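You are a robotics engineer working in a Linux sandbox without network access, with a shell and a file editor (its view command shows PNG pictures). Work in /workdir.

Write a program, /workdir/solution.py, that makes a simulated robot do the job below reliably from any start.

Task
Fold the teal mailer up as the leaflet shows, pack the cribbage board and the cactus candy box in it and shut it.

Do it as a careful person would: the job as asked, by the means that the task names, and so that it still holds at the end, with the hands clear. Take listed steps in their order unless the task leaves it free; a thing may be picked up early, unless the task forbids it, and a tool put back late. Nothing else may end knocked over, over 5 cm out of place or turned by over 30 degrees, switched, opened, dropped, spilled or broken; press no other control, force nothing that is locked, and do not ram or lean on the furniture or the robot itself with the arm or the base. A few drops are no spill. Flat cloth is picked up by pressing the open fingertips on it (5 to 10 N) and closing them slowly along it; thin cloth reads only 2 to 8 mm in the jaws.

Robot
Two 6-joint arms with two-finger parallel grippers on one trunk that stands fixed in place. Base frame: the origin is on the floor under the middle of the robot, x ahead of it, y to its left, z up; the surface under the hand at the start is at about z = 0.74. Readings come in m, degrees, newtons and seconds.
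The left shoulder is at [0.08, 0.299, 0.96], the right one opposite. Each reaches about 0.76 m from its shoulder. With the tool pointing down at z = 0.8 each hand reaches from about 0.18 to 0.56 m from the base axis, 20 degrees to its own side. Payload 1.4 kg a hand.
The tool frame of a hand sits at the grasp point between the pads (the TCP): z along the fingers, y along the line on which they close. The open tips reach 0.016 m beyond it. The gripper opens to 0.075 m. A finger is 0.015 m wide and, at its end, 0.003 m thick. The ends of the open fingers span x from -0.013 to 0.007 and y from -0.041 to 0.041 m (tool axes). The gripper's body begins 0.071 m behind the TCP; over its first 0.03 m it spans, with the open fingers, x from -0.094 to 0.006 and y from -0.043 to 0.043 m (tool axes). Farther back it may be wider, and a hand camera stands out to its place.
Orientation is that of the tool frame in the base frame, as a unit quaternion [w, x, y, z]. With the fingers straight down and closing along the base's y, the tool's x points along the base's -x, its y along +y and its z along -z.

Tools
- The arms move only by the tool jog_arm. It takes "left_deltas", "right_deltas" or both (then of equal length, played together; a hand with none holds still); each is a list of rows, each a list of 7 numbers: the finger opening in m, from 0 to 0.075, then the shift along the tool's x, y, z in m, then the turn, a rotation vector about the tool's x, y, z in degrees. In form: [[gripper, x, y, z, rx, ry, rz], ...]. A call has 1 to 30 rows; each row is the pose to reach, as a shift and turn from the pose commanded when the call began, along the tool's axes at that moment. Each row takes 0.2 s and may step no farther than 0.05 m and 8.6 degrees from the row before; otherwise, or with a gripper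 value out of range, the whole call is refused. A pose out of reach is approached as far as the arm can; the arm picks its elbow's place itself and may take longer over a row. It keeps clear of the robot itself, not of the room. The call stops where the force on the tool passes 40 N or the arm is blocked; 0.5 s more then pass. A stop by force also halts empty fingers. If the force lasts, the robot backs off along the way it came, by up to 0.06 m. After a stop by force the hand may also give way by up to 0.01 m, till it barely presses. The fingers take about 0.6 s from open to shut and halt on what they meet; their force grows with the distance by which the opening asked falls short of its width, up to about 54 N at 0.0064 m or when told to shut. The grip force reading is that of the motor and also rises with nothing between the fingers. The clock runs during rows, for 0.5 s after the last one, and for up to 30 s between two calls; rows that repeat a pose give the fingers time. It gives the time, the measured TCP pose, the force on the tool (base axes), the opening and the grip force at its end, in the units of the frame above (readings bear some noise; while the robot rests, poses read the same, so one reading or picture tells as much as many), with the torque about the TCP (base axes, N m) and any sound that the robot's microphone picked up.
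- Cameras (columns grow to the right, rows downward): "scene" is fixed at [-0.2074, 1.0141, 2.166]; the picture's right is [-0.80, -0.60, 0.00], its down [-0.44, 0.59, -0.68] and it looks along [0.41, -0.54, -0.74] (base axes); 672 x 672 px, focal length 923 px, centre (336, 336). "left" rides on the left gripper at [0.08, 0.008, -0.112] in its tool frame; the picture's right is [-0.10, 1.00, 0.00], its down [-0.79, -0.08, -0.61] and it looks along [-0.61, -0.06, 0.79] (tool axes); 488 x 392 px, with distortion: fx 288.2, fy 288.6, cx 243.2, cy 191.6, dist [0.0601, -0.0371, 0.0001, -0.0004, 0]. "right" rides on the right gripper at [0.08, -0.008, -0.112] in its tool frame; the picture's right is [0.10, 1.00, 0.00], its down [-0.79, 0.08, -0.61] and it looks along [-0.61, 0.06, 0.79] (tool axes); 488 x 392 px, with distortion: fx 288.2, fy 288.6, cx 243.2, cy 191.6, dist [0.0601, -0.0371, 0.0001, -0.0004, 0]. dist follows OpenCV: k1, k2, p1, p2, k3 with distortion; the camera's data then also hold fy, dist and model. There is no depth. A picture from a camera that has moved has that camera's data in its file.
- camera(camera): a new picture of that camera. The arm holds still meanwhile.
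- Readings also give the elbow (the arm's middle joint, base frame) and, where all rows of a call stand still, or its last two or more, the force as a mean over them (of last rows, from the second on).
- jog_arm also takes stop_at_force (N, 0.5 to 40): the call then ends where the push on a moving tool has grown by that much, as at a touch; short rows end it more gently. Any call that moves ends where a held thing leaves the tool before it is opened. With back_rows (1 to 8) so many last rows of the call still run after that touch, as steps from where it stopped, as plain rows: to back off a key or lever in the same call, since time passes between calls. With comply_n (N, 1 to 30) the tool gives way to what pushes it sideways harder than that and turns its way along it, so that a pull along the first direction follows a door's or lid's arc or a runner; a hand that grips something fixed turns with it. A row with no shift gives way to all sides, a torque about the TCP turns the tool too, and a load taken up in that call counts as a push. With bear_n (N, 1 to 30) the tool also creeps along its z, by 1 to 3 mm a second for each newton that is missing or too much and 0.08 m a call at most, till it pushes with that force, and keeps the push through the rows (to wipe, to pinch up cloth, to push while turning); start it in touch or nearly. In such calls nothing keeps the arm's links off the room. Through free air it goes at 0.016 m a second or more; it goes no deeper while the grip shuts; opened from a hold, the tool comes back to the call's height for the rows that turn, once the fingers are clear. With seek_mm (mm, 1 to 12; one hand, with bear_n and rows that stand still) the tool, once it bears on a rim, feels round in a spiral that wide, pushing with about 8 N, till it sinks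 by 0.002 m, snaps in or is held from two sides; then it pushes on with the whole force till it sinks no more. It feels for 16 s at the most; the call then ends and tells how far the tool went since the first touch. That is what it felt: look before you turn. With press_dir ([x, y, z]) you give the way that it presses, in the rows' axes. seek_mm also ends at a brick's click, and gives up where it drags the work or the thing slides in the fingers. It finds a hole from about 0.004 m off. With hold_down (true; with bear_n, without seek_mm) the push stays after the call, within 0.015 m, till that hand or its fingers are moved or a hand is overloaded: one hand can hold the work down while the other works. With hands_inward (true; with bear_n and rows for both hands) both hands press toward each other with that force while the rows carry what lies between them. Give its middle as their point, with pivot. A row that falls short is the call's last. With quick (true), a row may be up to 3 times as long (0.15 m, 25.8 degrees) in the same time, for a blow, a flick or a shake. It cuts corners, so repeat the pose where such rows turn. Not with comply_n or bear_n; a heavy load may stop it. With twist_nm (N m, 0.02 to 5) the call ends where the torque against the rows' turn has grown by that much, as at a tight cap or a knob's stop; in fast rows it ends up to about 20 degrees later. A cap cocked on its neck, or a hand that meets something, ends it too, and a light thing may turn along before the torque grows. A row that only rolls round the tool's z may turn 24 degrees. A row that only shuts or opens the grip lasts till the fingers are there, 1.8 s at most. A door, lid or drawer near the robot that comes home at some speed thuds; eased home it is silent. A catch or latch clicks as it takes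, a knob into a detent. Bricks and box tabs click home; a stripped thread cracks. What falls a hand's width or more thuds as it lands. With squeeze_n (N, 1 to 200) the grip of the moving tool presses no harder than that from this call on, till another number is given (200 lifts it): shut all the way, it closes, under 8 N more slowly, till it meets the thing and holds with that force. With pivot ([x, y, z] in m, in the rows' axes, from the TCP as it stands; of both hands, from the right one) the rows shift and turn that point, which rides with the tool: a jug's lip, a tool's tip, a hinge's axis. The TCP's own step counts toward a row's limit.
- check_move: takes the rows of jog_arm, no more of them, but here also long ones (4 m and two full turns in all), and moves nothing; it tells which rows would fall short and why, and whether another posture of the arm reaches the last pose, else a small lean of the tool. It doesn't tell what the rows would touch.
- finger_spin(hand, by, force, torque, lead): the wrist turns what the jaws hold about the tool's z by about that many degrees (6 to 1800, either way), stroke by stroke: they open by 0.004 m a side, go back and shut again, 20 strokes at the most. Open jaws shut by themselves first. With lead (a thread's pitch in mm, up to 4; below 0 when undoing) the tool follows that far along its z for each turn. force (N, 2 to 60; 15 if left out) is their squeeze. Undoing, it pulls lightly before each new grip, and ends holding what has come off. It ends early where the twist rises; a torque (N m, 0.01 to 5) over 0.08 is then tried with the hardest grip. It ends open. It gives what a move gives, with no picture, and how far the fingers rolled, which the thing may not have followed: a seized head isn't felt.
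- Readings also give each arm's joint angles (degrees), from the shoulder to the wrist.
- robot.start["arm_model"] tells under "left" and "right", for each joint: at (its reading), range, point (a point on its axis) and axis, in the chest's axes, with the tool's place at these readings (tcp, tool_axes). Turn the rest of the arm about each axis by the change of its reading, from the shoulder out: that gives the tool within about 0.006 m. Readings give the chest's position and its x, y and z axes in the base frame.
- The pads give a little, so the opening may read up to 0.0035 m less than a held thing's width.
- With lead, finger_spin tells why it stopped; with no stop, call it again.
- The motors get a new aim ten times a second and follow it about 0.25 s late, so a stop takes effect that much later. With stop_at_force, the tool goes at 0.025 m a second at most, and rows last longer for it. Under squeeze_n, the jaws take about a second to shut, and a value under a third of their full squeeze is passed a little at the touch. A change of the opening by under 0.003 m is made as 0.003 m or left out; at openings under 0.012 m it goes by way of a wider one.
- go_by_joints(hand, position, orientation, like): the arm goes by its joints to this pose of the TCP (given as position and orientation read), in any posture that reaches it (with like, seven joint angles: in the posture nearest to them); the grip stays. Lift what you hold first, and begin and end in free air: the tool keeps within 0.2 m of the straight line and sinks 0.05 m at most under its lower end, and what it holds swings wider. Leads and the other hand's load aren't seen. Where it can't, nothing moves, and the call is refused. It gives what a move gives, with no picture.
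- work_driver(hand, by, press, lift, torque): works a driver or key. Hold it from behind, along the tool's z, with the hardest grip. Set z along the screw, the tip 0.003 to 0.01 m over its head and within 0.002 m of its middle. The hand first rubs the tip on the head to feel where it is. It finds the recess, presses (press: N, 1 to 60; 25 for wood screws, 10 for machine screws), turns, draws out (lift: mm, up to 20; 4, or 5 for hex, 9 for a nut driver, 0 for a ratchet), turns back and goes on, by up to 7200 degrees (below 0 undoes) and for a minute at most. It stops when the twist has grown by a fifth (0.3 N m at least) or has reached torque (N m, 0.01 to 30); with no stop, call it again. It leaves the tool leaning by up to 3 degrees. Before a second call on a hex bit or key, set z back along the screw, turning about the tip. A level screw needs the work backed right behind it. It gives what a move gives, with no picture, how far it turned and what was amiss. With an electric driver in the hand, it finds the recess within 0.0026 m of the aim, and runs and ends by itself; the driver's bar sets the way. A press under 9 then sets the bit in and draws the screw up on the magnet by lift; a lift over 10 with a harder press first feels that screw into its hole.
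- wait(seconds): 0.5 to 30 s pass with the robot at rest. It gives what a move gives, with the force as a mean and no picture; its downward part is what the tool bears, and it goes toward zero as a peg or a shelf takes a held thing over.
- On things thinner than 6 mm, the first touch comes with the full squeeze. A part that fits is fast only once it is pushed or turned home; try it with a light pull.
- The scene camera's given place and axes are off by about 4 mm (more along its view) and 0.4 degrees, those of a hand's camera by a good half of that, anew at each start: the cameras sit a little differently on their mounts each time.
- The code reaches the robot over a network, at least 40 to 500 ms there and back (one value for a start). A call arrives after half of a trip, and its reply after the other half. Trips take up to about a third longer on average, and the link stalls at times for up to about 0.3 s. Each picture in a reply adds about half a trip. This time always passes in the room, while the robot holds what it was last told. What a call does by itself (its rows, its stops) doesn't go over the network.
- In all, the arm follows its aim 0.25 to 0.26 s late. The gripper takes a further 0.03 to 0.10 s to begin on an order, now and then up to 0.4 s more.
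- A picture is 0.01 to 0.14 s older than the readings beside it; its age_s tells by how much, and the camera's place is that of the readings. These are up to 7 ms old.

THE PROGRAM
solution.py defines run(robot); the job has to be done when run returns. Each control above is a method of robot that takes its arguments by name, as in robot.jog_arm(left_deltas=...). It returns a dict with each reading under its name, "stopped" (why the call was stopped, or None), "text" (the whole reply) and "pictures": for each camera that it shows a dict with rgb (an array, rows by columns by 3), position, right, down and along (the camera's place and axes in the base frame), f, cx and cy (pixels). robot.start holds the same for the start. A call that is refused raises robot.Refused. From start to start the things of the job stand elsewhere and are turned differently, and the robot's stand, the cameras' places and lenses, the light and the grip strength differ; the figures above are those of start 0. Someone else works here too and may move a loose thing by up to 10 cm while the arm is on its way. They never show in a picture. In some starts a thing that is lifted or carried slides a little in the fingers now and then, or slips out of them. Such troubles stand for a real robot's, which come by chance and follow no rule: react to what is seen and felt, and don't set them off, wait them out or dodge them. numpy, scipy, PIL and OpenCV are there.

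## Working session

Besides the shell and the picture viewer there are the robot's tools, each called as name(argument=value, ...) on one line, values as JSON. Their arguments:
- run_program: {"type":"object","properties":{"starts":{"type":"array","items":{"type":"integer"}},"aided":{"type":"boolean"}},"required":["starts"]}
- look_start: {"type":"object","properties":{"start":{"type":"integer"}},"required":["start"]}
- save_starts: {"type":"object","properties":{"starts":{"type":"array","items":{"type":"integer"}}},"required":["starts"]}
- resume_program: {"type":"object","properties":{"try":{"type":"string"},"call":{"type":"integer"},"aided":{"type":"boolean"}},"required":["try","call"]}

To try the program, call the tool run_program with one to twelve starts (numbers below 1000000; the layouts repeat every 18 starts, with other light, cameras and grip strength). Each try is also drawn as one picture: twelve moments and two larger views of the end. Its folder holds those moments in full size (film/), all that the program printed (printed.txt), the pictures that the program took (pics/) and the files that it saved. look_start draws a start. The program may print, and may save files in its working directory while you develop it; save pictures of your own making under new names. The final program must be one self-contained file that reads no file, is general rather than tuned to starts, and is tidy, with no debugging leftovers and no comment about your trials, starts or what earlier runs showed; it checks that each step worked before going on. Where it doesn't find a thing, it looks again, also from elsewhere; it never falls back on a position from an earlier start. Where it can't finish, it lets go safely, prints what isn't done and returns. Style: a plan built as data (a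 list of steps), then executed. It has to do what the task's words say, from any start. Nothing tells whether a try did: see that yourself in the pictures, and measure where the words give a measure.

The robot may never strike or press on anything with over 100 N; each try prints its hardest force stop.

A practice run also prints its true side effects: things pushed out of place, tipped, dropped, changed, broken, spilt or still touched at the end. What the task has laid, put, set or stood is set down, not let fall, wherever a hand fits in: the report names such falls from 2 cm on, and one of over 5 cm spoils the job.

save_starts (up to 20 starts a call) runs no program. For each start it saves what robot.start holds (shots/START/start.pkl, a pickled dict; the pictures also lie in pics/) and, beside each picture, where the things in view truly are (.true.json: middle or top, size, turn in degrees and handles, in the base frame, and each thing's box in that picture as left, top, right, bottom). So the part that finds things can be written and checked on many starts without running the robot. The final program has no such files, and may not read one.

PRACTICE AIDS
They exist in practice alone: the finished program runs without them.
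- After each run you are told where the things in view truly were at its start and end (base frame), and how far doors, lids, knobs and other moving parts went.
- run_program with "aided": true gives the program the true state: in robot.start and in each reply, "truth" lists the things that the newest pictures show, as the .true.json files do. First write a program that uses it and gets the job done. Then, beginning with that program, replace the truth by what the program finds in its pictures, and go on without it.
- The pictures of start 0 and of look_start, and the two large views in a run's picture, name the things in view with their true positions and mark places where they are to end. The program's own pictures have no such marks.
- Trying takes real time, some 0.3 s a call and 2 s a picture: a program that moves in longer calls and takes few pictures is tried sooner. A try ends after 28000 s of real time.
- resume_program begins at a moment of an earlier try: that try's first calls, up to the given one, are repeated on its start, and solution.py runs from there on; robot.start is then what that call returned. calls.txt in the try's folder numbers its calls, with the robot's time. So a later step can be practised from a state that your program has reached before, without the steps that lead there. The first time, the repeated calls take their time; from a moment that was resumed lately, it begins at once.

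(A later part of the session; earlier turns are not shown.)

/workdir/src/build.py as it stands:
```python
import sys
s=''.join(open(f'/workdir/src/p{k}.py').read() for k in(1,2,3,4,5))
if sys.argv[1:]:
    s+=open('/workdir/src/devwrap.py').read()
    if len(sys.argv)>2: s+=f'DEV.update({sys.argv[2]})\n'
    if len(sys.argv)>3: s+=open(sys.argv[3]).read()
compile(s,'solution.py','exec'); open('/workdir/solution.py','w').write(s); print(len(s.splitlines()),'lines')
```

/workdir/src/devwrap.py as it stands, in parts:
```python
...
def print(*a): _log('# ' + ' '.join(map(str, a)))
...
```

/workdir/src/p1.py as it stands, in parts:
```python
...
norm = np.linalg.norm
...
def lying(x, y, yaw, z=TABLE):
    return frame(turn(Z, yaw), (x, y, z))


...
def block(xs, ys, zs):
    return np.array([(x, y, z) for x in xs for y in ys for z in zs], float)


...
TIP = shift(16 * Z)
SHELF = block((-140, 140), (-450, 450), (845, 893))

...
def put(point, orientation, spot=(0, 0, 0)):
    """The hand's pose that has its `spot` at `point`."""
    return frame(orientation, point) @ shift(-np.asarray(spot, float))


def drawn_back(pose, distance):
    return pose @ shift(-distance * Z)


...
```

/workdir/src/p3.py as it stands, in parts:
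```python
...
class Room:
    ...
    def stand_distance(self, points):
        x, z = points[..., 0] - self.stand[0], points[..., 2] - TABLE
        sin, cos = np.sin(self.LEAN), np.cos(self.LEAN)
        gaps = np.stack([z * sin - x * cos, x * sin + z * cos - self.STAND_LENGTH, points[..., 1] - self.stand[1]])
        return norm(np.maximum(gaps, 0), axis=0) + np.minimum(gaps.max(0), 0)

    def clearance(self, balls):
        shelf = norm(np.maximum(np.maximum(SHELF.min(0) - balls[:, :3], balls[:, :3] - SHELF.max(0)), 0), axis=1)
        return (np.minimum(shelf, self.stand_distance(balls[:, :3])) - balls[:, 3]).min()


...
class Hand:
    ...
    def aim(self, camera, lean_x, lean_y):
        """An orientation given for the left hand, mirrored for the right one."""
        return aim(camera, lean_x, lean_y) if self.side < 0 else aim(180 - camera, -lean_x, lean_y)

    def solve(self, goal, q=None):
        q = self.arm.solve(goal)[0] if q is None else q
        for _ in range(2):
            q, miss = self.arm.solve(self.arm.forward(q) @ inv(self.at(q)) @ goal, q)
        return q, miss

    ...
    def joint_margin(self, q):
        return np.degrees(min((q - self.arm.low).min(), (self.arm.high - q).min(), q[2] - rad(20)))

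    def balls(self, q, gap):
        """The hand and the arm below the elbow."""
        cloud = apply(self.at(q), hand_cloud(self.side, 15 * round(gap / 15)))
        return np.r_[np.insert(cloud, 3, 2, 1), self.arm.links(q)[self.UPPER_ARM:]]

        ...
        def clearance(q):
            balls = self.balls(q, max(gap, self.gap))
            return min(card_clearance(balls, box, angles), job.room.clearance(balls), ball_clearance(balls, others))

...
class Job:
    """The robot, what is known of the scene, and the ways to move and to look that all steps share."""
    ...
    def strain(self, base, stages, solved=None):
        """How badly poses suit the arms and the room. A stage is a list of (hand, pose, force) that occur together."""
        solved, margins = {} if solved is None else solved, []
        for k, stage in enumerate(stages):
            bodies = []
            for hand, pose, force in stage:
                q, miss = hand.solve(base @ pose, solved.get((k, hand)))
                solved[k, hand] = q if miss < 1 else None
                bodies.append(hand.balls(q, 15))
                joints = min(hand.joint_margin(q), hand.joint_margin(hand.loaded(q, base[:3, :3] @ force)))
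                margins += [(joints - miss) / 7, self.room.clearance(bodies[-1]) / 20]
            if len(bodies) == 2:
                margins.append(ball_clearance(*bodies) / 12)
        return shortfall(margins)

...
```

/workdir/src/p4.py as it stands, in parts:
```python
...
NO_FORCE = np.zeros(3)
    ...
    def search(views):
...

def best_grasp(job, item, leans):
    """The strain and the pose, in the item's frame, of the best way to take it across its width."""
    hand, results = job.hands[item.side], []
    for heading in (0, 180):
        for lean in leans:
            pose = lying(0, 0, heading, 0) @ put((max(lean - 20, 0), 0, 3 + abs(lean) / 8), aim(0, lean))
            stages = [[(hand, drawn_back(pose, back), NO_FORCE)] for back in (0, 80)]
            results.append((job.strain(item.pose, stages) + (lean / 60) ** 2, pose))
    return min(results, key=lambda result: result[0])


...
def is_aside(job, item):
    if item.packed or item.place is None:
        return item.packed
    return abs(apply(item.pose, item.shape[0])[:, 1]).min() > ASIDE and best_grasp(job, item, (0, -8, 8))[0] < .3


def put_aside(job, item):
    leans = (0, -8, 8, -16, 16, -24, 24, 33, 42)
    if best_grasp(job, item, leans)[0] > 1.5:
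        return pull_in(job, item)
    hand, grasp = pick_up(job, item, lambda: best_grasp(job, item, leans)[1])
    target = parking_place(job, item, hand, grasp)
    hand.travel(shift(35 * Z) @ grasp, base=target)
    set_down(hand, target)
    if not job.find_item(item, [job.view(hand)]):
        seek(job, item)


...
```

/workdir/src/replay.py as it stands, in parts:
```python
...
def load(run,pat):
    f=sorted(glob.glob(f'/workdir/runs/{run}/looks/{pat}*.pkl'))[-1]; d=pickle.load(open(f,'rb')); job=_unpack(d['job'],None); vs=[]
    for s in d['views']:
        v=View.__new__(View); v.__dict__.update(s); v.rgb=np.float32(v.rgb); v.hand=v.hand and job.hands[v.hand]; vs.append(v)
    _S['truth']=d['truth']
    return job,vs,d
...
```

```bash
cd /workdir && python3 - <<'E'
exec(open('/workdir/src/replay.py').read())
class R: start=pickle.load(open('shots/11/start.pkl','rb'))
job=Job(R); h=job.right
out=pickle.load(open('runs/094_start11/guard.pkl','rb')); print(out[0][2][:500])
for k,poses,t in out:
    m=re.search(r"row (\d+): the arm would meet ([^;]*)",t)
    if not m: continue
    i=int(m.group(1))-1; q,miss=h.arm.solve(poses[i]); B=h.balls(q,75); c=np.array([job.room.clearance(b[None]) for b in B]); b=B[c.argmin()]
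    print(k,'x',round(poses[i][0,3]),m.group(2)[-6:],'clear',round(c.min()),b.round(),'jm',round(h.joint_margin(q)))
E
```

```text
right hand would fall short: row 12, 13, 14, 15, 16, 17, 18, 19, 20, 21, 22, 23, 24, 25, 26, 27 (row 12: joint 6 at its end (1 is at the shoulder); short by 0.011 m and 0.0 degrees; no clear posture reaches the last pose from here)
(-60, 5, 100, 0, -30) x 220 s body clear 30 [ 156. -107.  817.    2.] jm 0
(-60, 5, 180, 0, 0) x 160 s body clear -2 [130. -73. 885.   2.] jm 42
(-60, 5, 180, -25, 0) x 310 s body clear 15 [157. -53. 841.   2.] jm 47
(-60, 5, 180, 0, -30) x 250 s body clear 10 [ 152. -156.  865.    2.] jm 36
(-60, 5, 270, 0, 0) x 220 s body clear 20 [156.  32. 831.   2.] jm 55
(-60, 5, 270, -25, 0) x 250 s body clear 4 [146. -16. 892.   2.] jm 45
(-60, 5, 270, 0, -30) x 220 s body clear 14 [156. -23. 865.   2.] jm 27
(-60, 90, 100, 0, -30) x 210 s body clear 3 [ 145. -101.  890.    2.] jm 0
(-60, 90, 180, 0, 0) x 160 s body clear 11 [ 153. -111.  891.    2.] jm 44
(-60, 90, 180, -25, 0) x 180 s body clear 1 [ 143. -123.  892.    2.] jm 41
(-60, 90, 180, 0, -30) x 160 s body clear 11 [ 153. -158.  873.    2.] jm 23
(-60, 90, 270, 0, 0) x 200 s body clear 0 [141.  17. 895.   2.] jm 42
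(-60, 90, 270, -25, 0) x 230 s body clear -2 [136.  32. 881.   2.] jm 49
(-60, 90, 270, 0, -30) x 200 s body clear -2 [ 136. -102.  889.    2.] jm 31
(-160, 5, 100, 0, 0) x 220 s body clear 19 [ 156. -164.  831.    2.] jm 8
(-160, 5, 100, -25, 0) x 250 s body clear 8 [150. -67. 866.   2.] jm 2
(-160, 5, 100, 0, -30) x 220 s body clear 30 [ 156. -207.  817.    2.] jm 14
(-160, 5, 180, 0, 0) x 160 s body clear -2 [ 130. -173.  885.    2.] jm 23
(-160, 5, 180, -25, 0) x 310 s body clear 15 [ 157. -153.  841.    2.] jm 29
(-160, 5, 180, 0, -30) x 260 s body clear 20 [ 162. -215.  854.    2.] jm 32
(-160, 5, 270, 0, 0) x 220 s body clear 20 [157. -68. 831.   2.] jm 33
(-160, 5, 270, -25, 0) x 250 s body clear 4 [ 146. -116.  892.    2.] jm 22
(-160, 5, 270, 0, -30) x 220 s body clear 14 [ 156. -123.  865.    2.] jm 14
(-160, 90, 100, 0, 0) x 200 s body clear 5 [ 147. -190.  891.    2.] jm 5
(-160, 90, 100, 0, -30) x 210 s body clear 4 [ 146. -200.  890.    2.] jm 17
(-160, 90, 180, 0, 0) x 160 s body clear 11 [ 153. -211.  891.    2.] jm 32
(-160, 90, 180, -25, 0) x 180 s body clear 1 [ 143. -224.  892.    2.] jm 21
(-160, 90, 180, 0, -30) x 180 s body clear 29 [ 114. -241.  924.    2.] jm 20
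(-160, 90, 270, 0, 0) x 200 s body clear 0 [141. -83. 895.   2.] jm 38
(-160, 90, 270, -25, 0) x 230 s body clear -2 [136. -68. 881.   2.] jm 27
(-160, 90, 270, 0, -30) x 200 s body clear -2 [ 136. -202.  889.    2.] jm 20
(-300, 5, 100, 0, 0) x 220 s body clear 19 [ 156. -304.  831.    2.] jm 17
(-300, 5, 100, -25, 0) x 250 s body clear 14 [ 156. -210.  867.    2.] jm 0
(-300, 5, 100, 0, -30) x 220 s body clear 30 [ 156. -347.  817.    2.] jm 31
(-300, 5, 180, 0, 0) x 200 s body clear -2 [ 134. -323.  882.    2.] jm 19
(-300, 5, 180, -25, 0) x 310 s body clear 15 [ 157. -293.  841.    2.] jm 19
(-300, 5, 180, 0, -30) x 260 s body clear 20 [ 162. -370.  880.    2.] jm 40
(-300, 5, 270, 0, 0) x 220 s body clear 20 [ 156. -208.  831.    2.] jm 15
(-300, 5, 270, 0, -30) x 220 s body clear 14 [ 156. -263.  865.    2.] jm 7
(-300, 90, 100, 0, 0) x 200 s body clear 5 [ 147. -330.  891.    2.] jm 23
(-300, 90, 100, -25, 0) x 230 s body clear -2 [ 136. -304.  881.    2.] jm 8
(-300, 90, 100, 0, -30) x 210 s body clear 4 [ 146. -340.  890.    2.] jm 32
(-300, 90, 180, 0, 0) x 220 s body clear 57 [ 122. -293.  952.    2.] jm 32
(-300, 90, 180, -25, 0) x 260 s body clear 4 [ 120. -293.  899.    2.] jm 18
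(-300, 90, 180, 0, -30) x 160 s body clear 11 [ 153. -375.  886.    2.] jm 26
(-300, 90, 270, 0, 0) x 200 s body clear 0 [ 141. -223.  895.    2.] jm 22
(-300, 90, 270, -25, 0) x 230 s body clear -2 [ 136. -208.  881.    2.] jm 7
(-300, 90, 270, 0, -30) x 200 s body clear -2 [ 136. -342.  889.    2.] jm 4
(-420, 5, 100, 0, 0) x 220 s body clear 19 [ 156. -424.  831.    2.] jm 31
(-420, 5, 100, -25, 0) x 250 s body clear 8 [ 150. -327.  866.    2.] jm 18
(-420, 5, 180, 0, 0) x 160 s body clear -2 [ 130. -433.  885.    2.] jm 20
(-420, 5, 180, -25, 0) x 310 s body clear 15 [ 157. -443.  841.    2.] jm 27
(-420, 5, 180, 0, -30) x 160 s body clear 11 [ 153. -408.  851.    2.] jm 44
(-420, 5, 270, 0, 0) x 220 s body clear 20 [ 156. -328.  831.    2.] jm 3
(-420, 90, 100, 0, 0) x 200 s body clear 5 [ 147. -450.  891.    2.] jm 36
(-420, 90, 100, -25, 0) x 230 s body clear -2 [ 136. -424.  881.    2.] jm 24
(-420, 90, 100, 0, -30) x 200 s body clear 7 [ 149. -447.  872.    2.] jm 27
(-420, 90, 180, 0, 0) x 160 s body clear 11 [ 153. -369.  891.    2.] jm 29
(-420, 90, 180, -25, 0) x 180 s body clear 1 [ 143. -382.  892.    2.] jm 18
(-420, 90, 180, 0, -30) x 160 s body clear 11 [ 153. -413.  892.    2.] jm 25
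(-420, 90, 270, 0, 0) x 200 s body clear 0 [ 141. -342.  895.    2.] jm 0
```

```bash
cd /workdir && python3 - <<'E'
s=open('src/p1.py').read()
s=s.replace("SHELF = block((-140, 140), (-450, 450), (845, 893))","SHELF = block((-140, 150), (-450, 450), (818, 893))")
open('src/p1.py','w').write(s)
s=open('src/p3.py').read()
s=s.replace('''        return (np.minimum(shelf, self.stand_distance(balls[:, :3])) - balls[:, 3]).min()
''','''        shoulders = norm([balls[:, 0] - 80, abs(balls[:, 1]) - 300, np.maximum(abs(balls[:, 2] - 940) - 30, 0)], axis=0)
        return (np.min([shelf, shoulders - 45, self.stand_distance(balls[:, :3])], 0) - balls[:, 3]).min()
''').replace("self.room.clearance(bodies[-1]) / 20]","self.room.clearance(bodies[-1]) / 18]")
open('src/p3.py','w').write(s)
s=open('src/p4.py').read()
s=s.replace('''        for lean in leans:
            pose = lying(0, 0, heading, 0) @ put((max(lean - 20, 0), 0, 3 + abs(lean) / 8), aim(0, lean))
            stages = [[(hand, drawn_back(pose, back), NO_FORCE)] for back in (0, 80)]
            results.append((job.strain(item.pose, stages) + (lean / 60) ** 2, pose))
''','''        for along, across in leans:
            point = max(along - 20, 0), 0, 3 + abs(along) / 8 + abs(across) / 2
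            pose = lying(0, 0, heading, 0) @ put(point, aim(0, along, across))
            stages = [[(hand, drawn_back(pose, back), NO_FORCE)] for back in (0, 40, 85)]
            results.append((job.strain(item.pose, stages) + (along / 60) ** 2 + (across / 25) ** 2, pose))
''')
s=s.replace("(0, -8, 8))[","UPRIGHT)[").replace("    leans = (0, -8, 8, -16, 16, -24, 24, 33, 42)\n","").replace("best_grasp(job, item, leans)[","best_grasp(job, item, SLANTED)[")
s=s.replace('''def best_grasp(job''','''UPRIGHT = (0, 0), (-8, 0), (8, 0)
SLANTED = *UPRIGHT, (0, -8), (0, 8), (-16, 0), (16, 0), (-24, 0), (24, 0), (33, 0), (42, 0)


def best_grasp(job''')
s=s.replace('''items

UPRIGHT''','''items

UPRIGHT''')
open('src/p4.py','w').write(s)
E
python3 src/dry.py -v 11 0 | grep -v "lift" | cut -c1-150; python3 src/build.py dev "stop='raise the back',halt=1"
```

```text
== layout 11
  put the cribbage board aside t=22 cpu1 [408.  15. -99.] [array([330., 410.,  30.]), array([ 230., -162.,   91.])] 
  put the candy box aside t=42 cpu1 [408.  15. -99.] [array([330., 410.,  30.]), array([ 330., -410.,   30.])] 
  slide the blank into place t=60 cpu1 [365.  65. -62.] [array([330., 410.,  30.]), array([ 330., -410.,   30.])] 
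  raise the front wall t=142 cpu0 {'cardl': -2}
  make the front wall stay up t=177 cpu1 [375.  60. -68.]0.0 {'rooml': np.float64(5.73562046434495)}
  raise the back wall t=223 cpu1 [375.  60. -68.]0.0 
  make the back wall stay up t=261 cpu1 [380.  20. -90.]0.0 
  fold the right back ear in t=300 cpu1 [350. -40. -98.]0.0 
  fold the right front ear in t=328 cpu1 [360. -30. -78.]0.0 
  roll the right side wall over t=385 cpu1 [350.  20. -90.]0.0 [375.  50. -90.]0.0 
  fold the left back ear in t=430 cpu1 [350.  20. -90.]0.0 [380.  50. -92.]0.0 
  fold the left front ear in t=457 cpu1 [ 380.   50. -100.]0.0 
  roll the left side wall over t=497 cpu1 [380.  30. -95.]0.0 
  pack the cribbage board t=536 cpu1 [350.  20. -90.]0.0 
  pack the candy box t=563 cpu0 
  fold the lid's left wing in t=600 cpu1 [ 325.   79. -114.]0.0 
  fold the lid's right wing in t=649 cpu1 [350.  20. -90.]0.0 [335. -85. -64.]0.0 {'jointr': 1}
  bend the tuck flap t=704 cpu1 [372.  50. -92.]0.0 
  shut the lid t=737 cpu0 
  end t=737 cpu 20 [3]
== layout 0
  put the cribbage board aside t=17 cpu1 [438. 170. -80.] [array([548., 430., -89.]), array([ 480., -247.,  151.])] 
  put the candy box aside t=34 cpu1 [438. 170. -80.] [array([548., 430., -89.]), array([ 360., -410.,  180.])] 
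  slide the blank into place t=54 cpu1 [401.  39. -63.] [array([548., 430., -89.]), array([ 360., -410.,  180.])] 
  slide the blank into place t=64 cpu0 [418.  71. -62.] [array([548., 430., -89.]), array([ 360., -410.,  180.])] 
  raise the front wall t=145 cpu0 
  make the front wall stay up t=180 cpu1 [375.  60. -68.]0.0 
  raise the back wall t=226 cpu1 [375.  60. -68.]0.0 
  make the back wall stay up t=263 cpu1 [380.  20. -90.]0.0 
  fold the right back ear in t=302 cpu1 [350. -40. -98.]0.0 
  fold the right front ear in t=329 cpu1 [360. -30. -78.]0.0 
  roll the right side wall over t=387 cpu1 [350.  20. -90.]0.0 [375.  50. -90.]0.0 
  fold the left back ear in t=432 cpu1 [350.  20. -90.]0.0 [380.  50. -92.]0.0 
  fold the left front ear in t=459 cpu1 [ 380.   50. -100.]0.0 
  roll the left side wall over t=498 cpu1 [380.  30. -95.]0.0 
  pack the cribbage board t=540 cpu1 [350.  20. -90.]0.0 
  pack the candy box t=568 cpu1 
  fold the lid's left wing in t=605 cpu1 [ 341.   82. -115.]0.0 {'jointl': np.float64(0.9375222197670954)}
  fold the lid's right wing in t=654 cpu1 [350.  20. -90.]0.0 [341. -86. -64.]0.0 {'jointr': 0}
  bend the tuck flap t=709 cpu1 [372.  50. -92.]0.0 
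  shut the lid t=743 cpu1 
  end t=743 cpu 22 [2, 3]
2232 lines
```

run_program(starts=[11,0], aided=true)

```text
start 11: the program ran to its end; ended at 44 s after 28 calls; force stops 0; side effects: none; picture: runs/095_start11/film.png
truly, at the start (base frame, m): teal mailer middle [0.408, 0.015, 0.741], turned -99.0 degrees; cribbage board middle [0.529, 0.264, 0.748], turned 51.0 degrees; teal mailer inside top [0.412, 0.014, 0.743], turned -99.0 degrees; cactus candy box middle [0.23, -0.163, 0.749], turned 91.0 degrees; teal mailer right front ear middle [0.31, -0.079, 0.741], turned to -0.0 degrees (shut 90.0, open 0.0); teal mailer right outer wall middle [0.389, -0.104, 0.741], turned to -0.0 degrees (shut 90.0, open 0.0); teal mailer right wall top middle [0.383, -0.138, 0.741], turned to -0.0 degrees (shut 90.0, open 0.0); teal mailer right inner wall middle [0.378, -0.172, 0.741], turned to -0.0 degrees (shut 90.0, open 0.0); teal mailer front wall middle [0.326, 0.028, 0.741], turned to 0.0 degrees (shut 90.0, open 0.0); teal mailer right back ear middle [0.471, -0.104, 0.741], turned to 0.0 degrees (shut 90.0, open 0.0); teal mailer back wall middle [0.49, 0.001, 0.741], turned to -0.0 degrees (shut 90.0, open 0.0); teal mailer left front ear middle [0.344, 0.134, 0.741], turned to -0.0 degrees (shut 90.0, open 0.0); teal mailer right lid wing middle [0.554, -0.11, 0.741], turned to 0.0 degrees (shut 90.0, open 0.0); teal mailer left outer wall middle [0.427, 0.133, 0.741], turned to -0.0 degrees (shut 90.0, open 0.0); teal mailer lid middle [0.57, -0.011, 0.741], turned to -0.0 degrees (shut 90.0, open 0.0); teal mailer left back ear middle [0.505, 0.108, 0.741], turned to 0.0 degrees (shut 90.0, open 0.0)
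truly, at the end (base frame, m): teal mailer middle [0.406, 0.013, 0.741], turned -99.0 degrees; cribbage board middle [0.324, 0.404, 0.748], turned 30.0 degrees; teal mailer inside top [0.41, 0.013, 0.743], turned -99.0 degrees; cactus candy box middle [0.23, -0.163, 0.749], turned 91.0 degrees; teal mailer right front ear middle [0.31, -0.081, 0.742], turned to 0.0 degrees (shut 90.0, open 0.0); teal mailer right inner wall middle [0.378, -0.174, 0.742], turned to 0.0 degrees (shut 90.0, open 0.0); teal mailer right wall top middle [0.383, -0.14, 0.742], turned to 0.0 degrees (shut 90.0, open 0.0); teal mailer right outer wall middle [0.389, -0.105, 0.742], turned to 0.0 degrees (shut 90.0, open 0.0); teal mailer front wall middle [0.325, 0.025, 0.741], turned to 0.0 degrees (shut 90.0, open 0.0); teal mailer left inner wall middle [0.434, 0.2, 0.742], turned to 0.0 degrees (shut 90.0, open 0.0); teal mailer right back ear middle [0.471, -0.105, 0.742], turned to 0.0 degrees (shut 90.0, open 0.0); teal mailer left wall top middle [0.429, 0.166, 0.742], turned to 0.0 degrees (shut 90.0, open 0.0); teal mailer left front ear middle [0.342, 0.132, 0.741], turned to -0.0 degrees (shut 90.0, open 0.0); teal mailer left outer wall middle [0.424, 0.132, 0.742], turned to 0.1 degrees (shut 90.0, open 0.0); teal mailer back wall middle [0.489, 0.001, 0.741], turned to 0.0 degrees (shut 90.0, open 0.0); teal mailer right lid wing middle [0.554, -0.11, 0.742], turned to 0.0 degrees (shut 90.0, open 0.0)
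truly, parts that move: teal mailer right front ear turns from 90 (shut) to 0 (open) degrees: -0 at the start, -0 to -0 on the way, 0 at the end; teal mailer right outer wall turns from 90 (shut) to 0 (open) degrees: -0 at the start, -0 to -0 on the way, 0 at the end; teal mailer right wall top turns from 90 (shut) to 0 (open) degrees: -0 at the start, -0 to -0 on the way, 0 at the end; teal mailer right inner wall turns from 90 (shut) to 0 (open) degrees: -0 at the start, -0 to -0 on the way, 0 at the end; teal mailer front wall turns from 90 (shut) to 0 (open) degrees: 0 at the start, 0 to 0 on the way, 0 at the end; teal mailer right back ear turns from 90 (shut) to 0 (open) degrees: 0 at the start, 0 to 0 on the way, 0 at the end; teal mailer back wall turns from 90 (shut) to 0 (open) degrees: -0 at the start, -0 to -0 on the way, 0 at the end; teal mailer left front ear turns from 90 (shut) to 0 (open) degrees: -0 at the start, -0 to -0 on the way, -0 at the end
stopped
box[412 20 -99] err[6 7 -0]

start 0: the program ran to its end; ended at 67 s after 37 calls; force stops 0; side effects: none; picture: runs/095_start0/film.png
truly, at the start (base frame, m): teal mailer middle [0.438, 0.17, 0.741], turned -80.0 degrees; cribbage board middle [0.697, 0.408, 0.748], turned -89.0 degrees; teal mailer inside top [0.442, 0.17, 0.743], turned -80.0 degrees; cactus candy box middle [0.48, -0.247, 0.749], turned 151.0 degrees; teal mailer left front ear middle [0.339, 0.261, 0.741], turned to -0.0 degrees (shut 90.0, open 0.0); teal mailer left outer wall middle [0.417, 0.288, 0.741], turned to -0.0 degrees (shut 90.0, open 0.0); teal mailer left wall top middle [0.411, 0.322, 0.741], turned to -0.0 degrees (shut 90.0, open 0.0); teal mailer left inner wall middle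 [0.405, 0.355, 0.741], turned to -0.0 degrees (shut 90.0, open 0.0); teal mailer front wall middle [0.357, 0.155, 0.741], turned to 0.0 degrees (shut 90.0, open 0.0); teal mailer left back ear middle [0.499, 0.29, 0.741], turned to 0.0 degrees (shut 90.0, open 0.0); teal mailer back wall middle [0.52, 0.185, 0.741], turned to -0.0 degrees (shut 90.0, open 0.0); teal mailer left lid wing middle [0.582, 0.298, 0.741], turned to 0.0 degrees (shut 90.0, open 0.0); teal mailer right front ear middle [0.377, 0.049, 0.741], turned to -0.0 degrees (shut 90.0, open 0.0); teal mailer lid middle [0.6, 0.199, 0.741], turned to -0.0 degrees (shut 90.0, open 0.0); teal mailer right outer wall middle [0.46, 0.052, 0.741], turned to -0.0 degrees (shut 90.0, open 0.0); teal mailer right back ear middle [0.538, 0.079, 0.741], turned to 0.0 degrees (shut 90.0, open 0.0)
truly, at the end (base frame, m): teal mailer middle [0.438, 0.17, 0.741], turned -80.0 degrees; cribbage board middle [0.559, 0.427, 0.748], turned -88.0 degrees; teal mailer inside top [0.442, 0.17, 0.743], turned -80.0 degrees; cactus candy box middle [0.384, -0.383, 0.749], turned 174.0 degrees; teal mailer left lid wing middle [0.582, 0.298, 0.741], turned to 0.0 degrees (shut 90.0, open 0.0); teal mailer left back ear middle [0.499, 0.29, 0.741], turned to 0.0 degrees (shut 90.0, open 0.0); teal mailer left inner wall middle [0.405, 0.355, 0.741], turned to -0.0 degrees (shut 90.0, open 0.0); teal mailer left wall top middle [0.411, 0.322, 0.741], turned to -0.0 degrees (shut 90.0, open 0.0); teal mailer left outer wall middle [0.417, 0.288, 0.741], turned to -0.0 degrees (shut 90.0, open 0.0); teal mailer lid middle [0.6, 0.199, 0.741], turned to -0.0 degrees (shut 90.0, open 0.0); teal mailer back wall middle [0.52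, 0.185, 0.741], turned to -0.0 degrees (shut 90.0, open 0.0); teal mailer tuck flap middle [0.677, 0.213, 0.741], turned to -0.0 degrees (shut 90.0, open 0.0); teal mailer left front ear middle [0.339, 0.261, 0.741], turned to -0.0 degrees (shut 90.0, open 0.0); teal mailer right lid wing middle [0.618, 0.101, 0.741], turned to 0.0 degrees (shut 90.0, open 0.0); teal mailer front wall middle [0.357, 0.155, 0.741], turned to 0.0 degrees (shut 90.0, open 0.0); mailer leaflet middle [0.739, -0.325, 0.873], turned -90.0 degrees
truly, parts that move: teal mailer left front ear turns from 90 (shut) to 0 (open) degrees: -0 at the start, -0 to -0 on the way, -0 at the end; teal mailer left outer wall turns from 90 (shut) to 0 (open) degrees: -0 at the start, -0 to -0 on the way, -0 at the end; teal mailer left wall top turns from 90 (shut) to 0 (open) degrees: -0 at the start, -0 to -0 on the way, -0 at the end; teal mailer left inner wall turns from 90 (shut) to 0 (open) degrees: -0 at the start, -0 to -0 on the way, -0 at the end; teal mailer front wall turns from 90 (shut) to 0 (open) degrees: 0 at the start, 0 to 0 on the way, 0 at the end; teal mailer left back ear turns from 90 (shut) to 0 (open) degrees: 0 at the start, 0 to 0 on the way, 0 at the end; teal mailer back wall turns from 90 (shut) to 0 (open) degrees: -0 at the start, -0 to -0 on the way, -0 at the end; teal mailer left lid wing turns from 90 (shut) to 0 (open) degrees: 0 at the start, 0 to 0 on the way, 0 at the end
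stopped
box[442 169 -80] err[4 -1 0]
```

```bash
cd /workdir && sed -n '/put the candy/,$p' runs/095_start11/log.txt | grep -v "^#" | cut -c1-170
```

```text
== put the candy box aside | call 25 t=38 real=26 cpu=7 | box[412 20 -99] err[6 7 -0] 
  26 approach:1256 |r[207 -146 90] e[1 3 2] F[-1 0 0] g75.0/0 
  27 ITEM candy 1v [232 -159 -89] err[2 4 0]
    ! {'right hand out of reach, approached as far as the arm can': "row 2 (row 2: the arm would meet the robot's body; short by 0.009 m and 0.0 degrees)"}
  28 pick_up:1276 |r[206 -148 58] e[0 0 0] F[-1 0 0] g75.0/0 
  TROUBLE a move was stopped: out of reach
```

```bash
cd /workdir && wc -l src/*.py && cat runs/095_start0/log.txt | tail -60 && cat runs/095_start0/printed.txt | tail -20
```

```text
     7 src/build.py
   146 src/devwrap.py
    70 src/dry.py
   304 src/p1.py
   316 src/p2.py
   556 src/p3.py
   809 src/p4.py
   100 src/p5.py
    22 src/replay.py
    12 src/t_mask.py
    20 src/t_survey.py
  2362 total
# find the mailer and the items
== find the mailer and the items | call 0 t=0 real=0 cpu=1 | box[0 0 0] err[-438 -170 80] 
  3 LOOK slr 663/676 l[2 7 1] r[-5 -16 0] box[445 168 -79] err[7 -2 1] 
  4 look_around:1200 |l[-162 -86 190] e[-1 1 -1] F[1 1 0] g74.9/0 M[438 170 -80 0] 
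  5 look_around:1200 |r[448 -202 189] e[-1 -0 -1] F[-0 0 0] g74.9/0 
  9 look_around:1200 |l[-140 12 193] e[2 0 2] F[0 -1 0] g74.9/0 
  10 look_around:1200 |r[467 -103 192] e[0 -0 1] F[-0 -2 0] g74.9/0 
  13 LOOK lrslrs 1257/1299 l[1 -1 -2] r[2 10 -7] box[442 169 -80] err[4 -1 0] 
  13 ITEM cribb 9v [705 409 97] err[8 1 6]
  13 ITEM candy 9v [483 -250 151] err[3 -3 0]
# put the cribbage board aside
== put the cribbage board aside | call 13 t=21 real=17 cpu=5 | box[442 169 -80] err[4 -1 0] 
  14 approach:1256 |l[-183 252 94] e[-2 -1 1] F[-0 -1 -0] g74.9/0 
  15 ITEM cribb 1v [706 410 90] err[9 2 -1]
  16 pull_in:1312 |l[-181 294 34] e[2 -3 -1] F[-0 -3 1] 
  17 pull_in:1313 |l[-181 290 16] e[1 -6 -4] F[1 -3 8] 
  18 pull_in:1314 |l[-225 153 16] e[-3 1 -3] F[1 1 7] 
  19 pull_in:1315 |l[-224 155 19] e[-2 3 -1] F[-1 -1 5] 
  20 pull_in:1316 |l[-226 159 78] e[-1 4 -1] F[1 0 -1] 
  23 ITEM cribb 3v [564 427 93] err[5 -0 1]
# put the candy box aside
== put the candy box aside | call 23 t=42 real=28 cpu=6 | box[442 169 -80] err[4 -1 0] 
  24 approach:1256 |r[422 -36 90] e[3 -0 2] F[1 -1 -1] g74.9/0 
  25 ITEM candy 1v [485 -243 151] err[5 4 -0]
  26 pick_up:1276 |r[414 -32 26] e[1 1 -2] F[-0 -0 1] g74.9/0 
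  27 pick_up:1277 |r[413 -35 3] e[-0 -2 0] F[-0 -0 0] g74.9/0 
  28 pick_up:1278 |r[413 -36 2] e[-1 -3 -1] F[-0 -1 2] g54.4/50 
  29 pick_up:1281 |r[413 -36 33] e[-1 -3 -5] F[0 0 -1] g54.4/50 
    ! {'stopped': 'stopped in row 9 (right hand): the held thing left the tool; the commanded pose is now the measured one', 'stopped in row 9 (right hand)': 'the held thing left the tool; the commanded pose is now the measured one'}
  31 put_aside:1354 |r[553 -186 40] e[-2 -0 2] F[1 0 -0] g45.1/0 
  32 set_down:1289 |r[554 -185 16] e[-0 1 1] F[-0 -0 1] g45.1/0 
  33 check_held:1267 |r[554 -186 14] e[-1 0 -1] F[-1 0 1] g74.9/0 
  34 check_held:1268 |r[554 -185 84] e[-1 1 -1] F[-0 1 -0] g74.9/0 
  37 ITEM candy 3v [388 -388 175] err[4 -5 1]
  TROUBLE the candy box is not in the hand
stopped
box[442 169 -80] err[4 -1 0] 
```

```bash
cd /workdir && cat src/p1.py
```

```text
"""Folds a teal mailer, packs a cribbage board and a candy box in it and shuts it.

The job is the list PLAN at the end of the file. Each step has an action and a test of its result; a step is repeated
until the test holds. The cameras keep one estimate of the mailer's place, its crease angles and the arms' errors.

Lengths are in mm, angles in degrees (joints and the estimate: radians), forces in N. The mailer's frame has its
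origin under the middle of the base, x to the right and y toward the lid; a crease is at 0 when flat and at 90 when
shut. A hand's frame is the tool frame moved to the fingertips.
"""
import re
from collections import namedtuple
from functools import lru_cache

import cv2
import numpy as np
from scipy.ndimage import map_coordinates
from scipy.optimize import minimize
from scipy.spatial.distance import cdist
from scipy.spatial.transform import Rotation


class Trouble(Exception):
    """Something did not go as planned; the step has to begin again."""


# ---------------------------------------------------------------------------------------------------------- geometry

rad = np.radians
norm = np.linalg.norm
X, Y, Z = np.eye(3)
ROOM = np.eye(4)
TABLE = 740.0


def rot(vector):
    return cv2.Rodrigues(np.asarray(vector, float))[0]


def rotvec(matrix):
    return cv2.Rodrigues(matrix[:3, :3])[0].ravel()


def turn(axis, degrees):
    return rot(rad(degrees) * axis)


def frame(rotation=ROOM[:3, :3], point=(0, 0, 0)):
    result = ROOM.copy()
    result[:3, :3], result[:3, 3] = rotation, point
    return result


def shift(point):
    return frame(point=point)


def twist(values):
    return frame(rot(values[3:]), values[:3])


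def inv(pose):
    return frame(pose[:3, :3].T, -pose[:3, :3].T @ pose[:3, 3])


def apply(pose, points):
    return np.asarray(points, float) @ pose[:3, :3].T + pose[:3, 3]


def unit(vectors):
    return vectors / (norm(vectors, axis=-1, keepdims=True) + 1e-12)


def blend(a, b, t):
    return frame(rot(t * rotvec(b @ inv(a))) @ a[:3, :3], (1 - t) * a[:3, 3] + t * b[:3, 3])


def apart(a, b):
    """Distance and angle between two poses."""
    return np.array([norm(a[:3, 3] - b[:3, 3]), np.degrees(norm(rotvec(b @ inv(a))))])


def wrap(degrees):
    return (degrees + 180) % 360 - 180


def lying(x, y, yaw, z=TABLE):
    return frame(turn(Z, yaw), (x, y, z))


def place_of(pose):
    """x, y and yaw of a pose."""
    return np.array([pose[0, 3], pose[1, 3], np.degrees(np.arctan2(pose[1, 0], pose[0, 0]))])


def block(xs, ys, zs):
    return np.array([(x, y, z) for x in xs for y in ys for z in zs], float)


def rigid(axes):
    u, _, v = np.linalg.svd(np.array(axes, float).T)
    return u @ v


# -------------------------------------------------------------------------------------------------------- the mailer

CARD = 3.0
HALF_LENGTH, HALF_WIDTH, WALL = 88.3, 51.5, 63.1
RIM = HALF_WIDTH + WALL
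Panel = namedtuple('Panel', 'parent pivot axis outline normals limits')


def blank_panels():
    """The flat blank as a tree of convex panels, each hinged on its parent."""
    panels = {}

    def add(name, parent, pivot, axis, outline):
        outline = cv2.convexHull(np.float32(outline))[:, 0].astype(float)
        sides = np.roll(outline, -1, 0) - outline
        normals = unit(np.c_[sides[:, 1], -sides[:, 0]])
        panels[name] = Panel(parent, np.r_[pivot, CARD / 2], axis, outline, normals, (outline * normals).sum(1))

    def mirrored(half, signs):
        return np.r_[half, np.array(half) * signs]

    add('base', None, (0, 0), X, mirrored([(HALF_LENGTH, -HALF_WIDTH), (HALF_LENGTH, HALF_WIDTH)], (-1, 1)))
    add('front', 'base', (0, -HALF_WIDTH), -X, mirrored([(85.5, -RIM), (85.5, -HALF_WIDTH)], (-1, 1)))
    add('back', 'base', (0, HALF_WIDTH), X, mirrored([(85.5, HALF_WIDTH), (85.5, RIM)], (-1, 1)))
    add('lid', 'back', (0, RIM), X, mirrored([(78.1, RIM), (78.1, 214.2)], (-1, 1)))
    add('flap', 'lid', (0, 214), X, mirrored([(72.6, 214), (72.5, 252), (66.4, 265.4), (53, 271.6)], (-1, 1)))
    ear = np.array([(85, 55), (128, 55), (132.4, 58.5), (132.4, 96.8), (107, 111.4), (85, 112.4)])
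    wing = np.array([(77.3, 115.6), (97.9, 123.3), (118.5, 141.5), (131.2, 159.8), (131, 189.4), (77.3, 208.2)])
    for side, name in ((-1, 'left '), (1, 'right ')):
        for part, parent, pivot, outline in (
                ('front ear', 'front', 85, ear * (1, -1)),
                ('back ear', 'back', 85, ear),
                ('outer', 'base', HALF_LENGTH, mirrored([(HALF_LENGTH, 53.3), (152.3, 53.1)], (1, -1))),
                ('top', name + 'outer', 151.3, mirrored([(151.3, 48.8), (158.1, 48.8)], (1, -1))),
                ('inner', name + 'top', 158.1, mirrored([(158.1, 48.8), (219.5, 45.9)], (1, -1))),
                ('wing', 'lid', 77.3, wing)):
            add(name + part, parent, (side * pivot, 0), -side * Y, outline * (side, 1))
    return panels


PANELS = blank_panels()
CREASES = list(PANELS)[1:]


def panel_frame(angles, name):
    """Where a panel lies in the mailer's frame; its own coordinates are those of the flat blank."""
    panel = PANELS[name]
    if panel.parent is None:
        return ROOM
    fold = turn(panel.axis, angles.get(name, 0))
    return panel_frame(angles, panel.parent) @ frame(fold, panel.pivot - fold @ panel.pivot)


def on_panel(angles, name, x, y, z=0):
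    return apply(panel_frame(angles, name), (x, y, z))


def outside(panel, points):
    """How far points of a panel's plane lie outside its outline."""
    return (points[..., :2] @ panel.normals.T - panel.limits).max(-1)


def mailer_shape(angles):
    return [apply(panel_frame(angles, name), np.insert(panel.outline, 2, CARD / 2, 1))
            for name, panel in PANELS.items()]


def rides_on(name, crease):
    return name is not None and (name == crease or rides_on(PANELS[name].parent, crease))


def outline_samples(step=4):
    """Points on the cut edges and the creases, as rows: panel, x, y, outward normal, whether it is a crease."""
    rows = []

    def walk(name, corners, hole=False):
        panel = PANELS[name]
        for a, b in zip(corners, corners[1:]):
            normal = unit(np.array([b[1] - a[1], a[0] - b[0]]))
            count = max(1, round(norm(b - a) / step))
            for p in a + np.outer((np.arange(count) + .5) / count, b - a):
                joins = [other for other in PANELS if outside(PANELS[other], p + 1.2 * normal) < 0]
                tab_or_notch = name == 'front' and abs(p[0]) < 12 or 'inner' in name and abs(p[1]) < 11
                if hole or panel.parent in joins or not (joins or tab_or_notch):
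                    rows.append([list(PANELS).index(name), *p, *normal, panel.parent in joins])

    for name, panel in PANELS.items():
        walk(name, np.r_[panel.outline, panel.outline[:1]])
    for side in (-1, 1):
        walk('base', side * np.array([(79.2, -11), (79.2, 11), (84, 11), (84, -11), (79.2, -11)]), hole=True)
    walk('front', np.array([(10 * np.cos(a), 10 * np.sin(a) - RIM) for a in rad(np.linspace(160, 20, 7))]), hole=True)
    return np.array(rows)


OUTLINE = outline_samples()
RIDES = np.array([[rides_on(name, crease) for crease in CREASES] for name in PANELS])


# ---------------------------------------------------------------------------------------------------------- the robot

TIP = shift(16 * Z)
SHELF = block((-140, 150), (-450, 450), (818, 893))


class Arm:
    """Kinematics of one arm, up to its fingertips."""
    JOINTS = [0, 1, 3, 4, 5, 6]
    WEIGHT = np.array([1, 1, 1, 200, 200, 200])

    def __init__(self, start, name):
        model = start['arm_model'][name]
        chest = frame(rigid(start['chest axes']), 1000 * np.array(start['chest position']))
        self.zero = rad(model['at'])[self.JOINTS]
        self.low, self.high = rad(model['range'])[self.JOINTS].T
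        self.points = apply(chest, 1000 * np.array(model['point'])[self.JOINTS])
        self.axes = unit(np.array(model['axis'])[self.JOINTS]) @ chest[:3, :3].T
        self.tip = chest @ frame(rigid(model['tool_axes']), 1000 * np.array(model['tcp'])) @ TIP

    def chain(self, q):
        """The fingertips' pose, and a point and the axis of each joint."""
        pose, points, axes = ROOM, [], []
        for point, axis, angle in zip(self.points, self.axes, q - self.zero):
            points.append(apply(pose, point))
            axes.append(pose[:3, :3] @ axis)
            swing = rot(axis * angle)
            pose = pose @ frame(swing, point - swing @ point)
        return pose @ self.tip, np.array(points), np.array(axes)

    def forward(self, q):
        return self.chain(q)[0]

    def jacobian(self, q, at=(0, 0, 0)):
        pose, points, axes = self.chain(q)
        return pose, np.r_[np.cross(axes, apply(pose, at) - points).T, axes.T]

    def solve(self, goal, q=None):
        """Joint angles for a pose, and by how much they miss it."""
        if q is None:
            wrist = apply(goal, -186 * Z) - self.points[0]
            q = np.r_[np.arctan2(wrist[1], wrist[0]) * self.axes[0, 2], rad([35, 90, 50, 90, 0])]
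        for _ in range(30):
            pose, jacobian = self.jacobian(q)
            error = np.r_[goal[:3, 3] - pose[:3, 3], rotvec(goal @ inv(pose))] * self.WEIGHT
            jacobian *= self.WEIGHT[:, None]
            step = np.linalg.solve(jacobian.T @ jacobian + 10 * np.eye(6), jacobian.T @ error)
            last, q = q, np.clip(q + step * min(1, .4 / (abs(step).max() + 1e-12)), self.low, self.high)
            if abs(q - last).max() < 1e-4:
                break
        return q, norm(error)

    def links(self, q):
        """Upper arm, forearm and wrist as balls: rows of x, y, z, radius."""
        _, p, axes = self.chain(q)
        up = unit(np.cross(axes[2], p[3] - p[2]))
        motor = axes[4] * np.sign(axes[4] @ (p[4] - p[5]))
        rods = ((p[1], p[2], 45, 8), (p[2] - 50 * up, p[3], 40, 9), (p[3] - 15 * axes[3], p[3] + 15 * axes[3], 42, 2),
                (p[4] + 15 * motor, p[4] + 35 * motor, 40, 2))
        return np.concatenate([np.insert(np.linspace(a, b, count), 3, radius, 1) for a, b, radius, count in rods])


def hand_shape(side, gap):
    """Fingers, rail, body and camera as convex pieces in the hand's frame."""
    sections = ((0, -7, 3), (-25, -20, 6), (-50, -48, 13), (-72, -92, 26), (-86, -92, 26))
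    pieces = [np.concatenate([block((x, 7), (way * gap / 2, way * (gap / 2 + thick)), [z]) for z, x, thick in pair])
              for way in (-1, 1) for pair in zip(sections, sections[1:])]
    ring = 32 * np.exp(1j * np.arange(8) * np.pi / 4)
    body = np.array([(p.real - 44, p.imag, z) for p in ring for z in (-100, -215)])
    y = -8 * side
    return pieces + [block((-94, 6), (-43, 43), (-87, -108)), body, block((-20, 80), (y - 5, y + 5), (-130, -140)),
                     block((66, 98), (y - 15, y + 15), (-122, -152))]


@lru_cache(None)
def hand_cloud(side, gap):
    """Points all over the hand, about 12 mm apart."""
    points = np.concatenate([(piece[:, None] * t + piece * (1 - t)).reshape(-1, 3)
                             for t in (0, .5, .33, .17) for piece in hand_shape(side, gap)])
    return points[np.unique(np.round(points / 16), axis=0, return_index=True)[1]]


def aim(camera, lean_x=0, lean_y=0):
    """A hand's orientation: fingers down, its camera toward that azimuth, its top leaning toward +x and +y."""
    return rot(rad([-lean_y, lean_x, 0])) @ turn(Z, camera) @ np.diag([1., -1, -1])


def put(point, orientation, spot=(0, 0, 0)):
    """The hand's pose that has its `spot` at `point`."""
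    return frame(orientation, point) @ shift(-np.asarray(spot, float))


def drawn_back(pose, distance):
    return pose @ shift(-distance * Z)


def corner(orientation, direction):
    """The spot of the shut fingertips that leads in a direction."""
    return np.clip(orientation.T @ direction / .15, -1, 1) * (7, 3, 0)


def touch(point, orientation, direction):
    return put(point, orientation, corner(orientation, direction))
```

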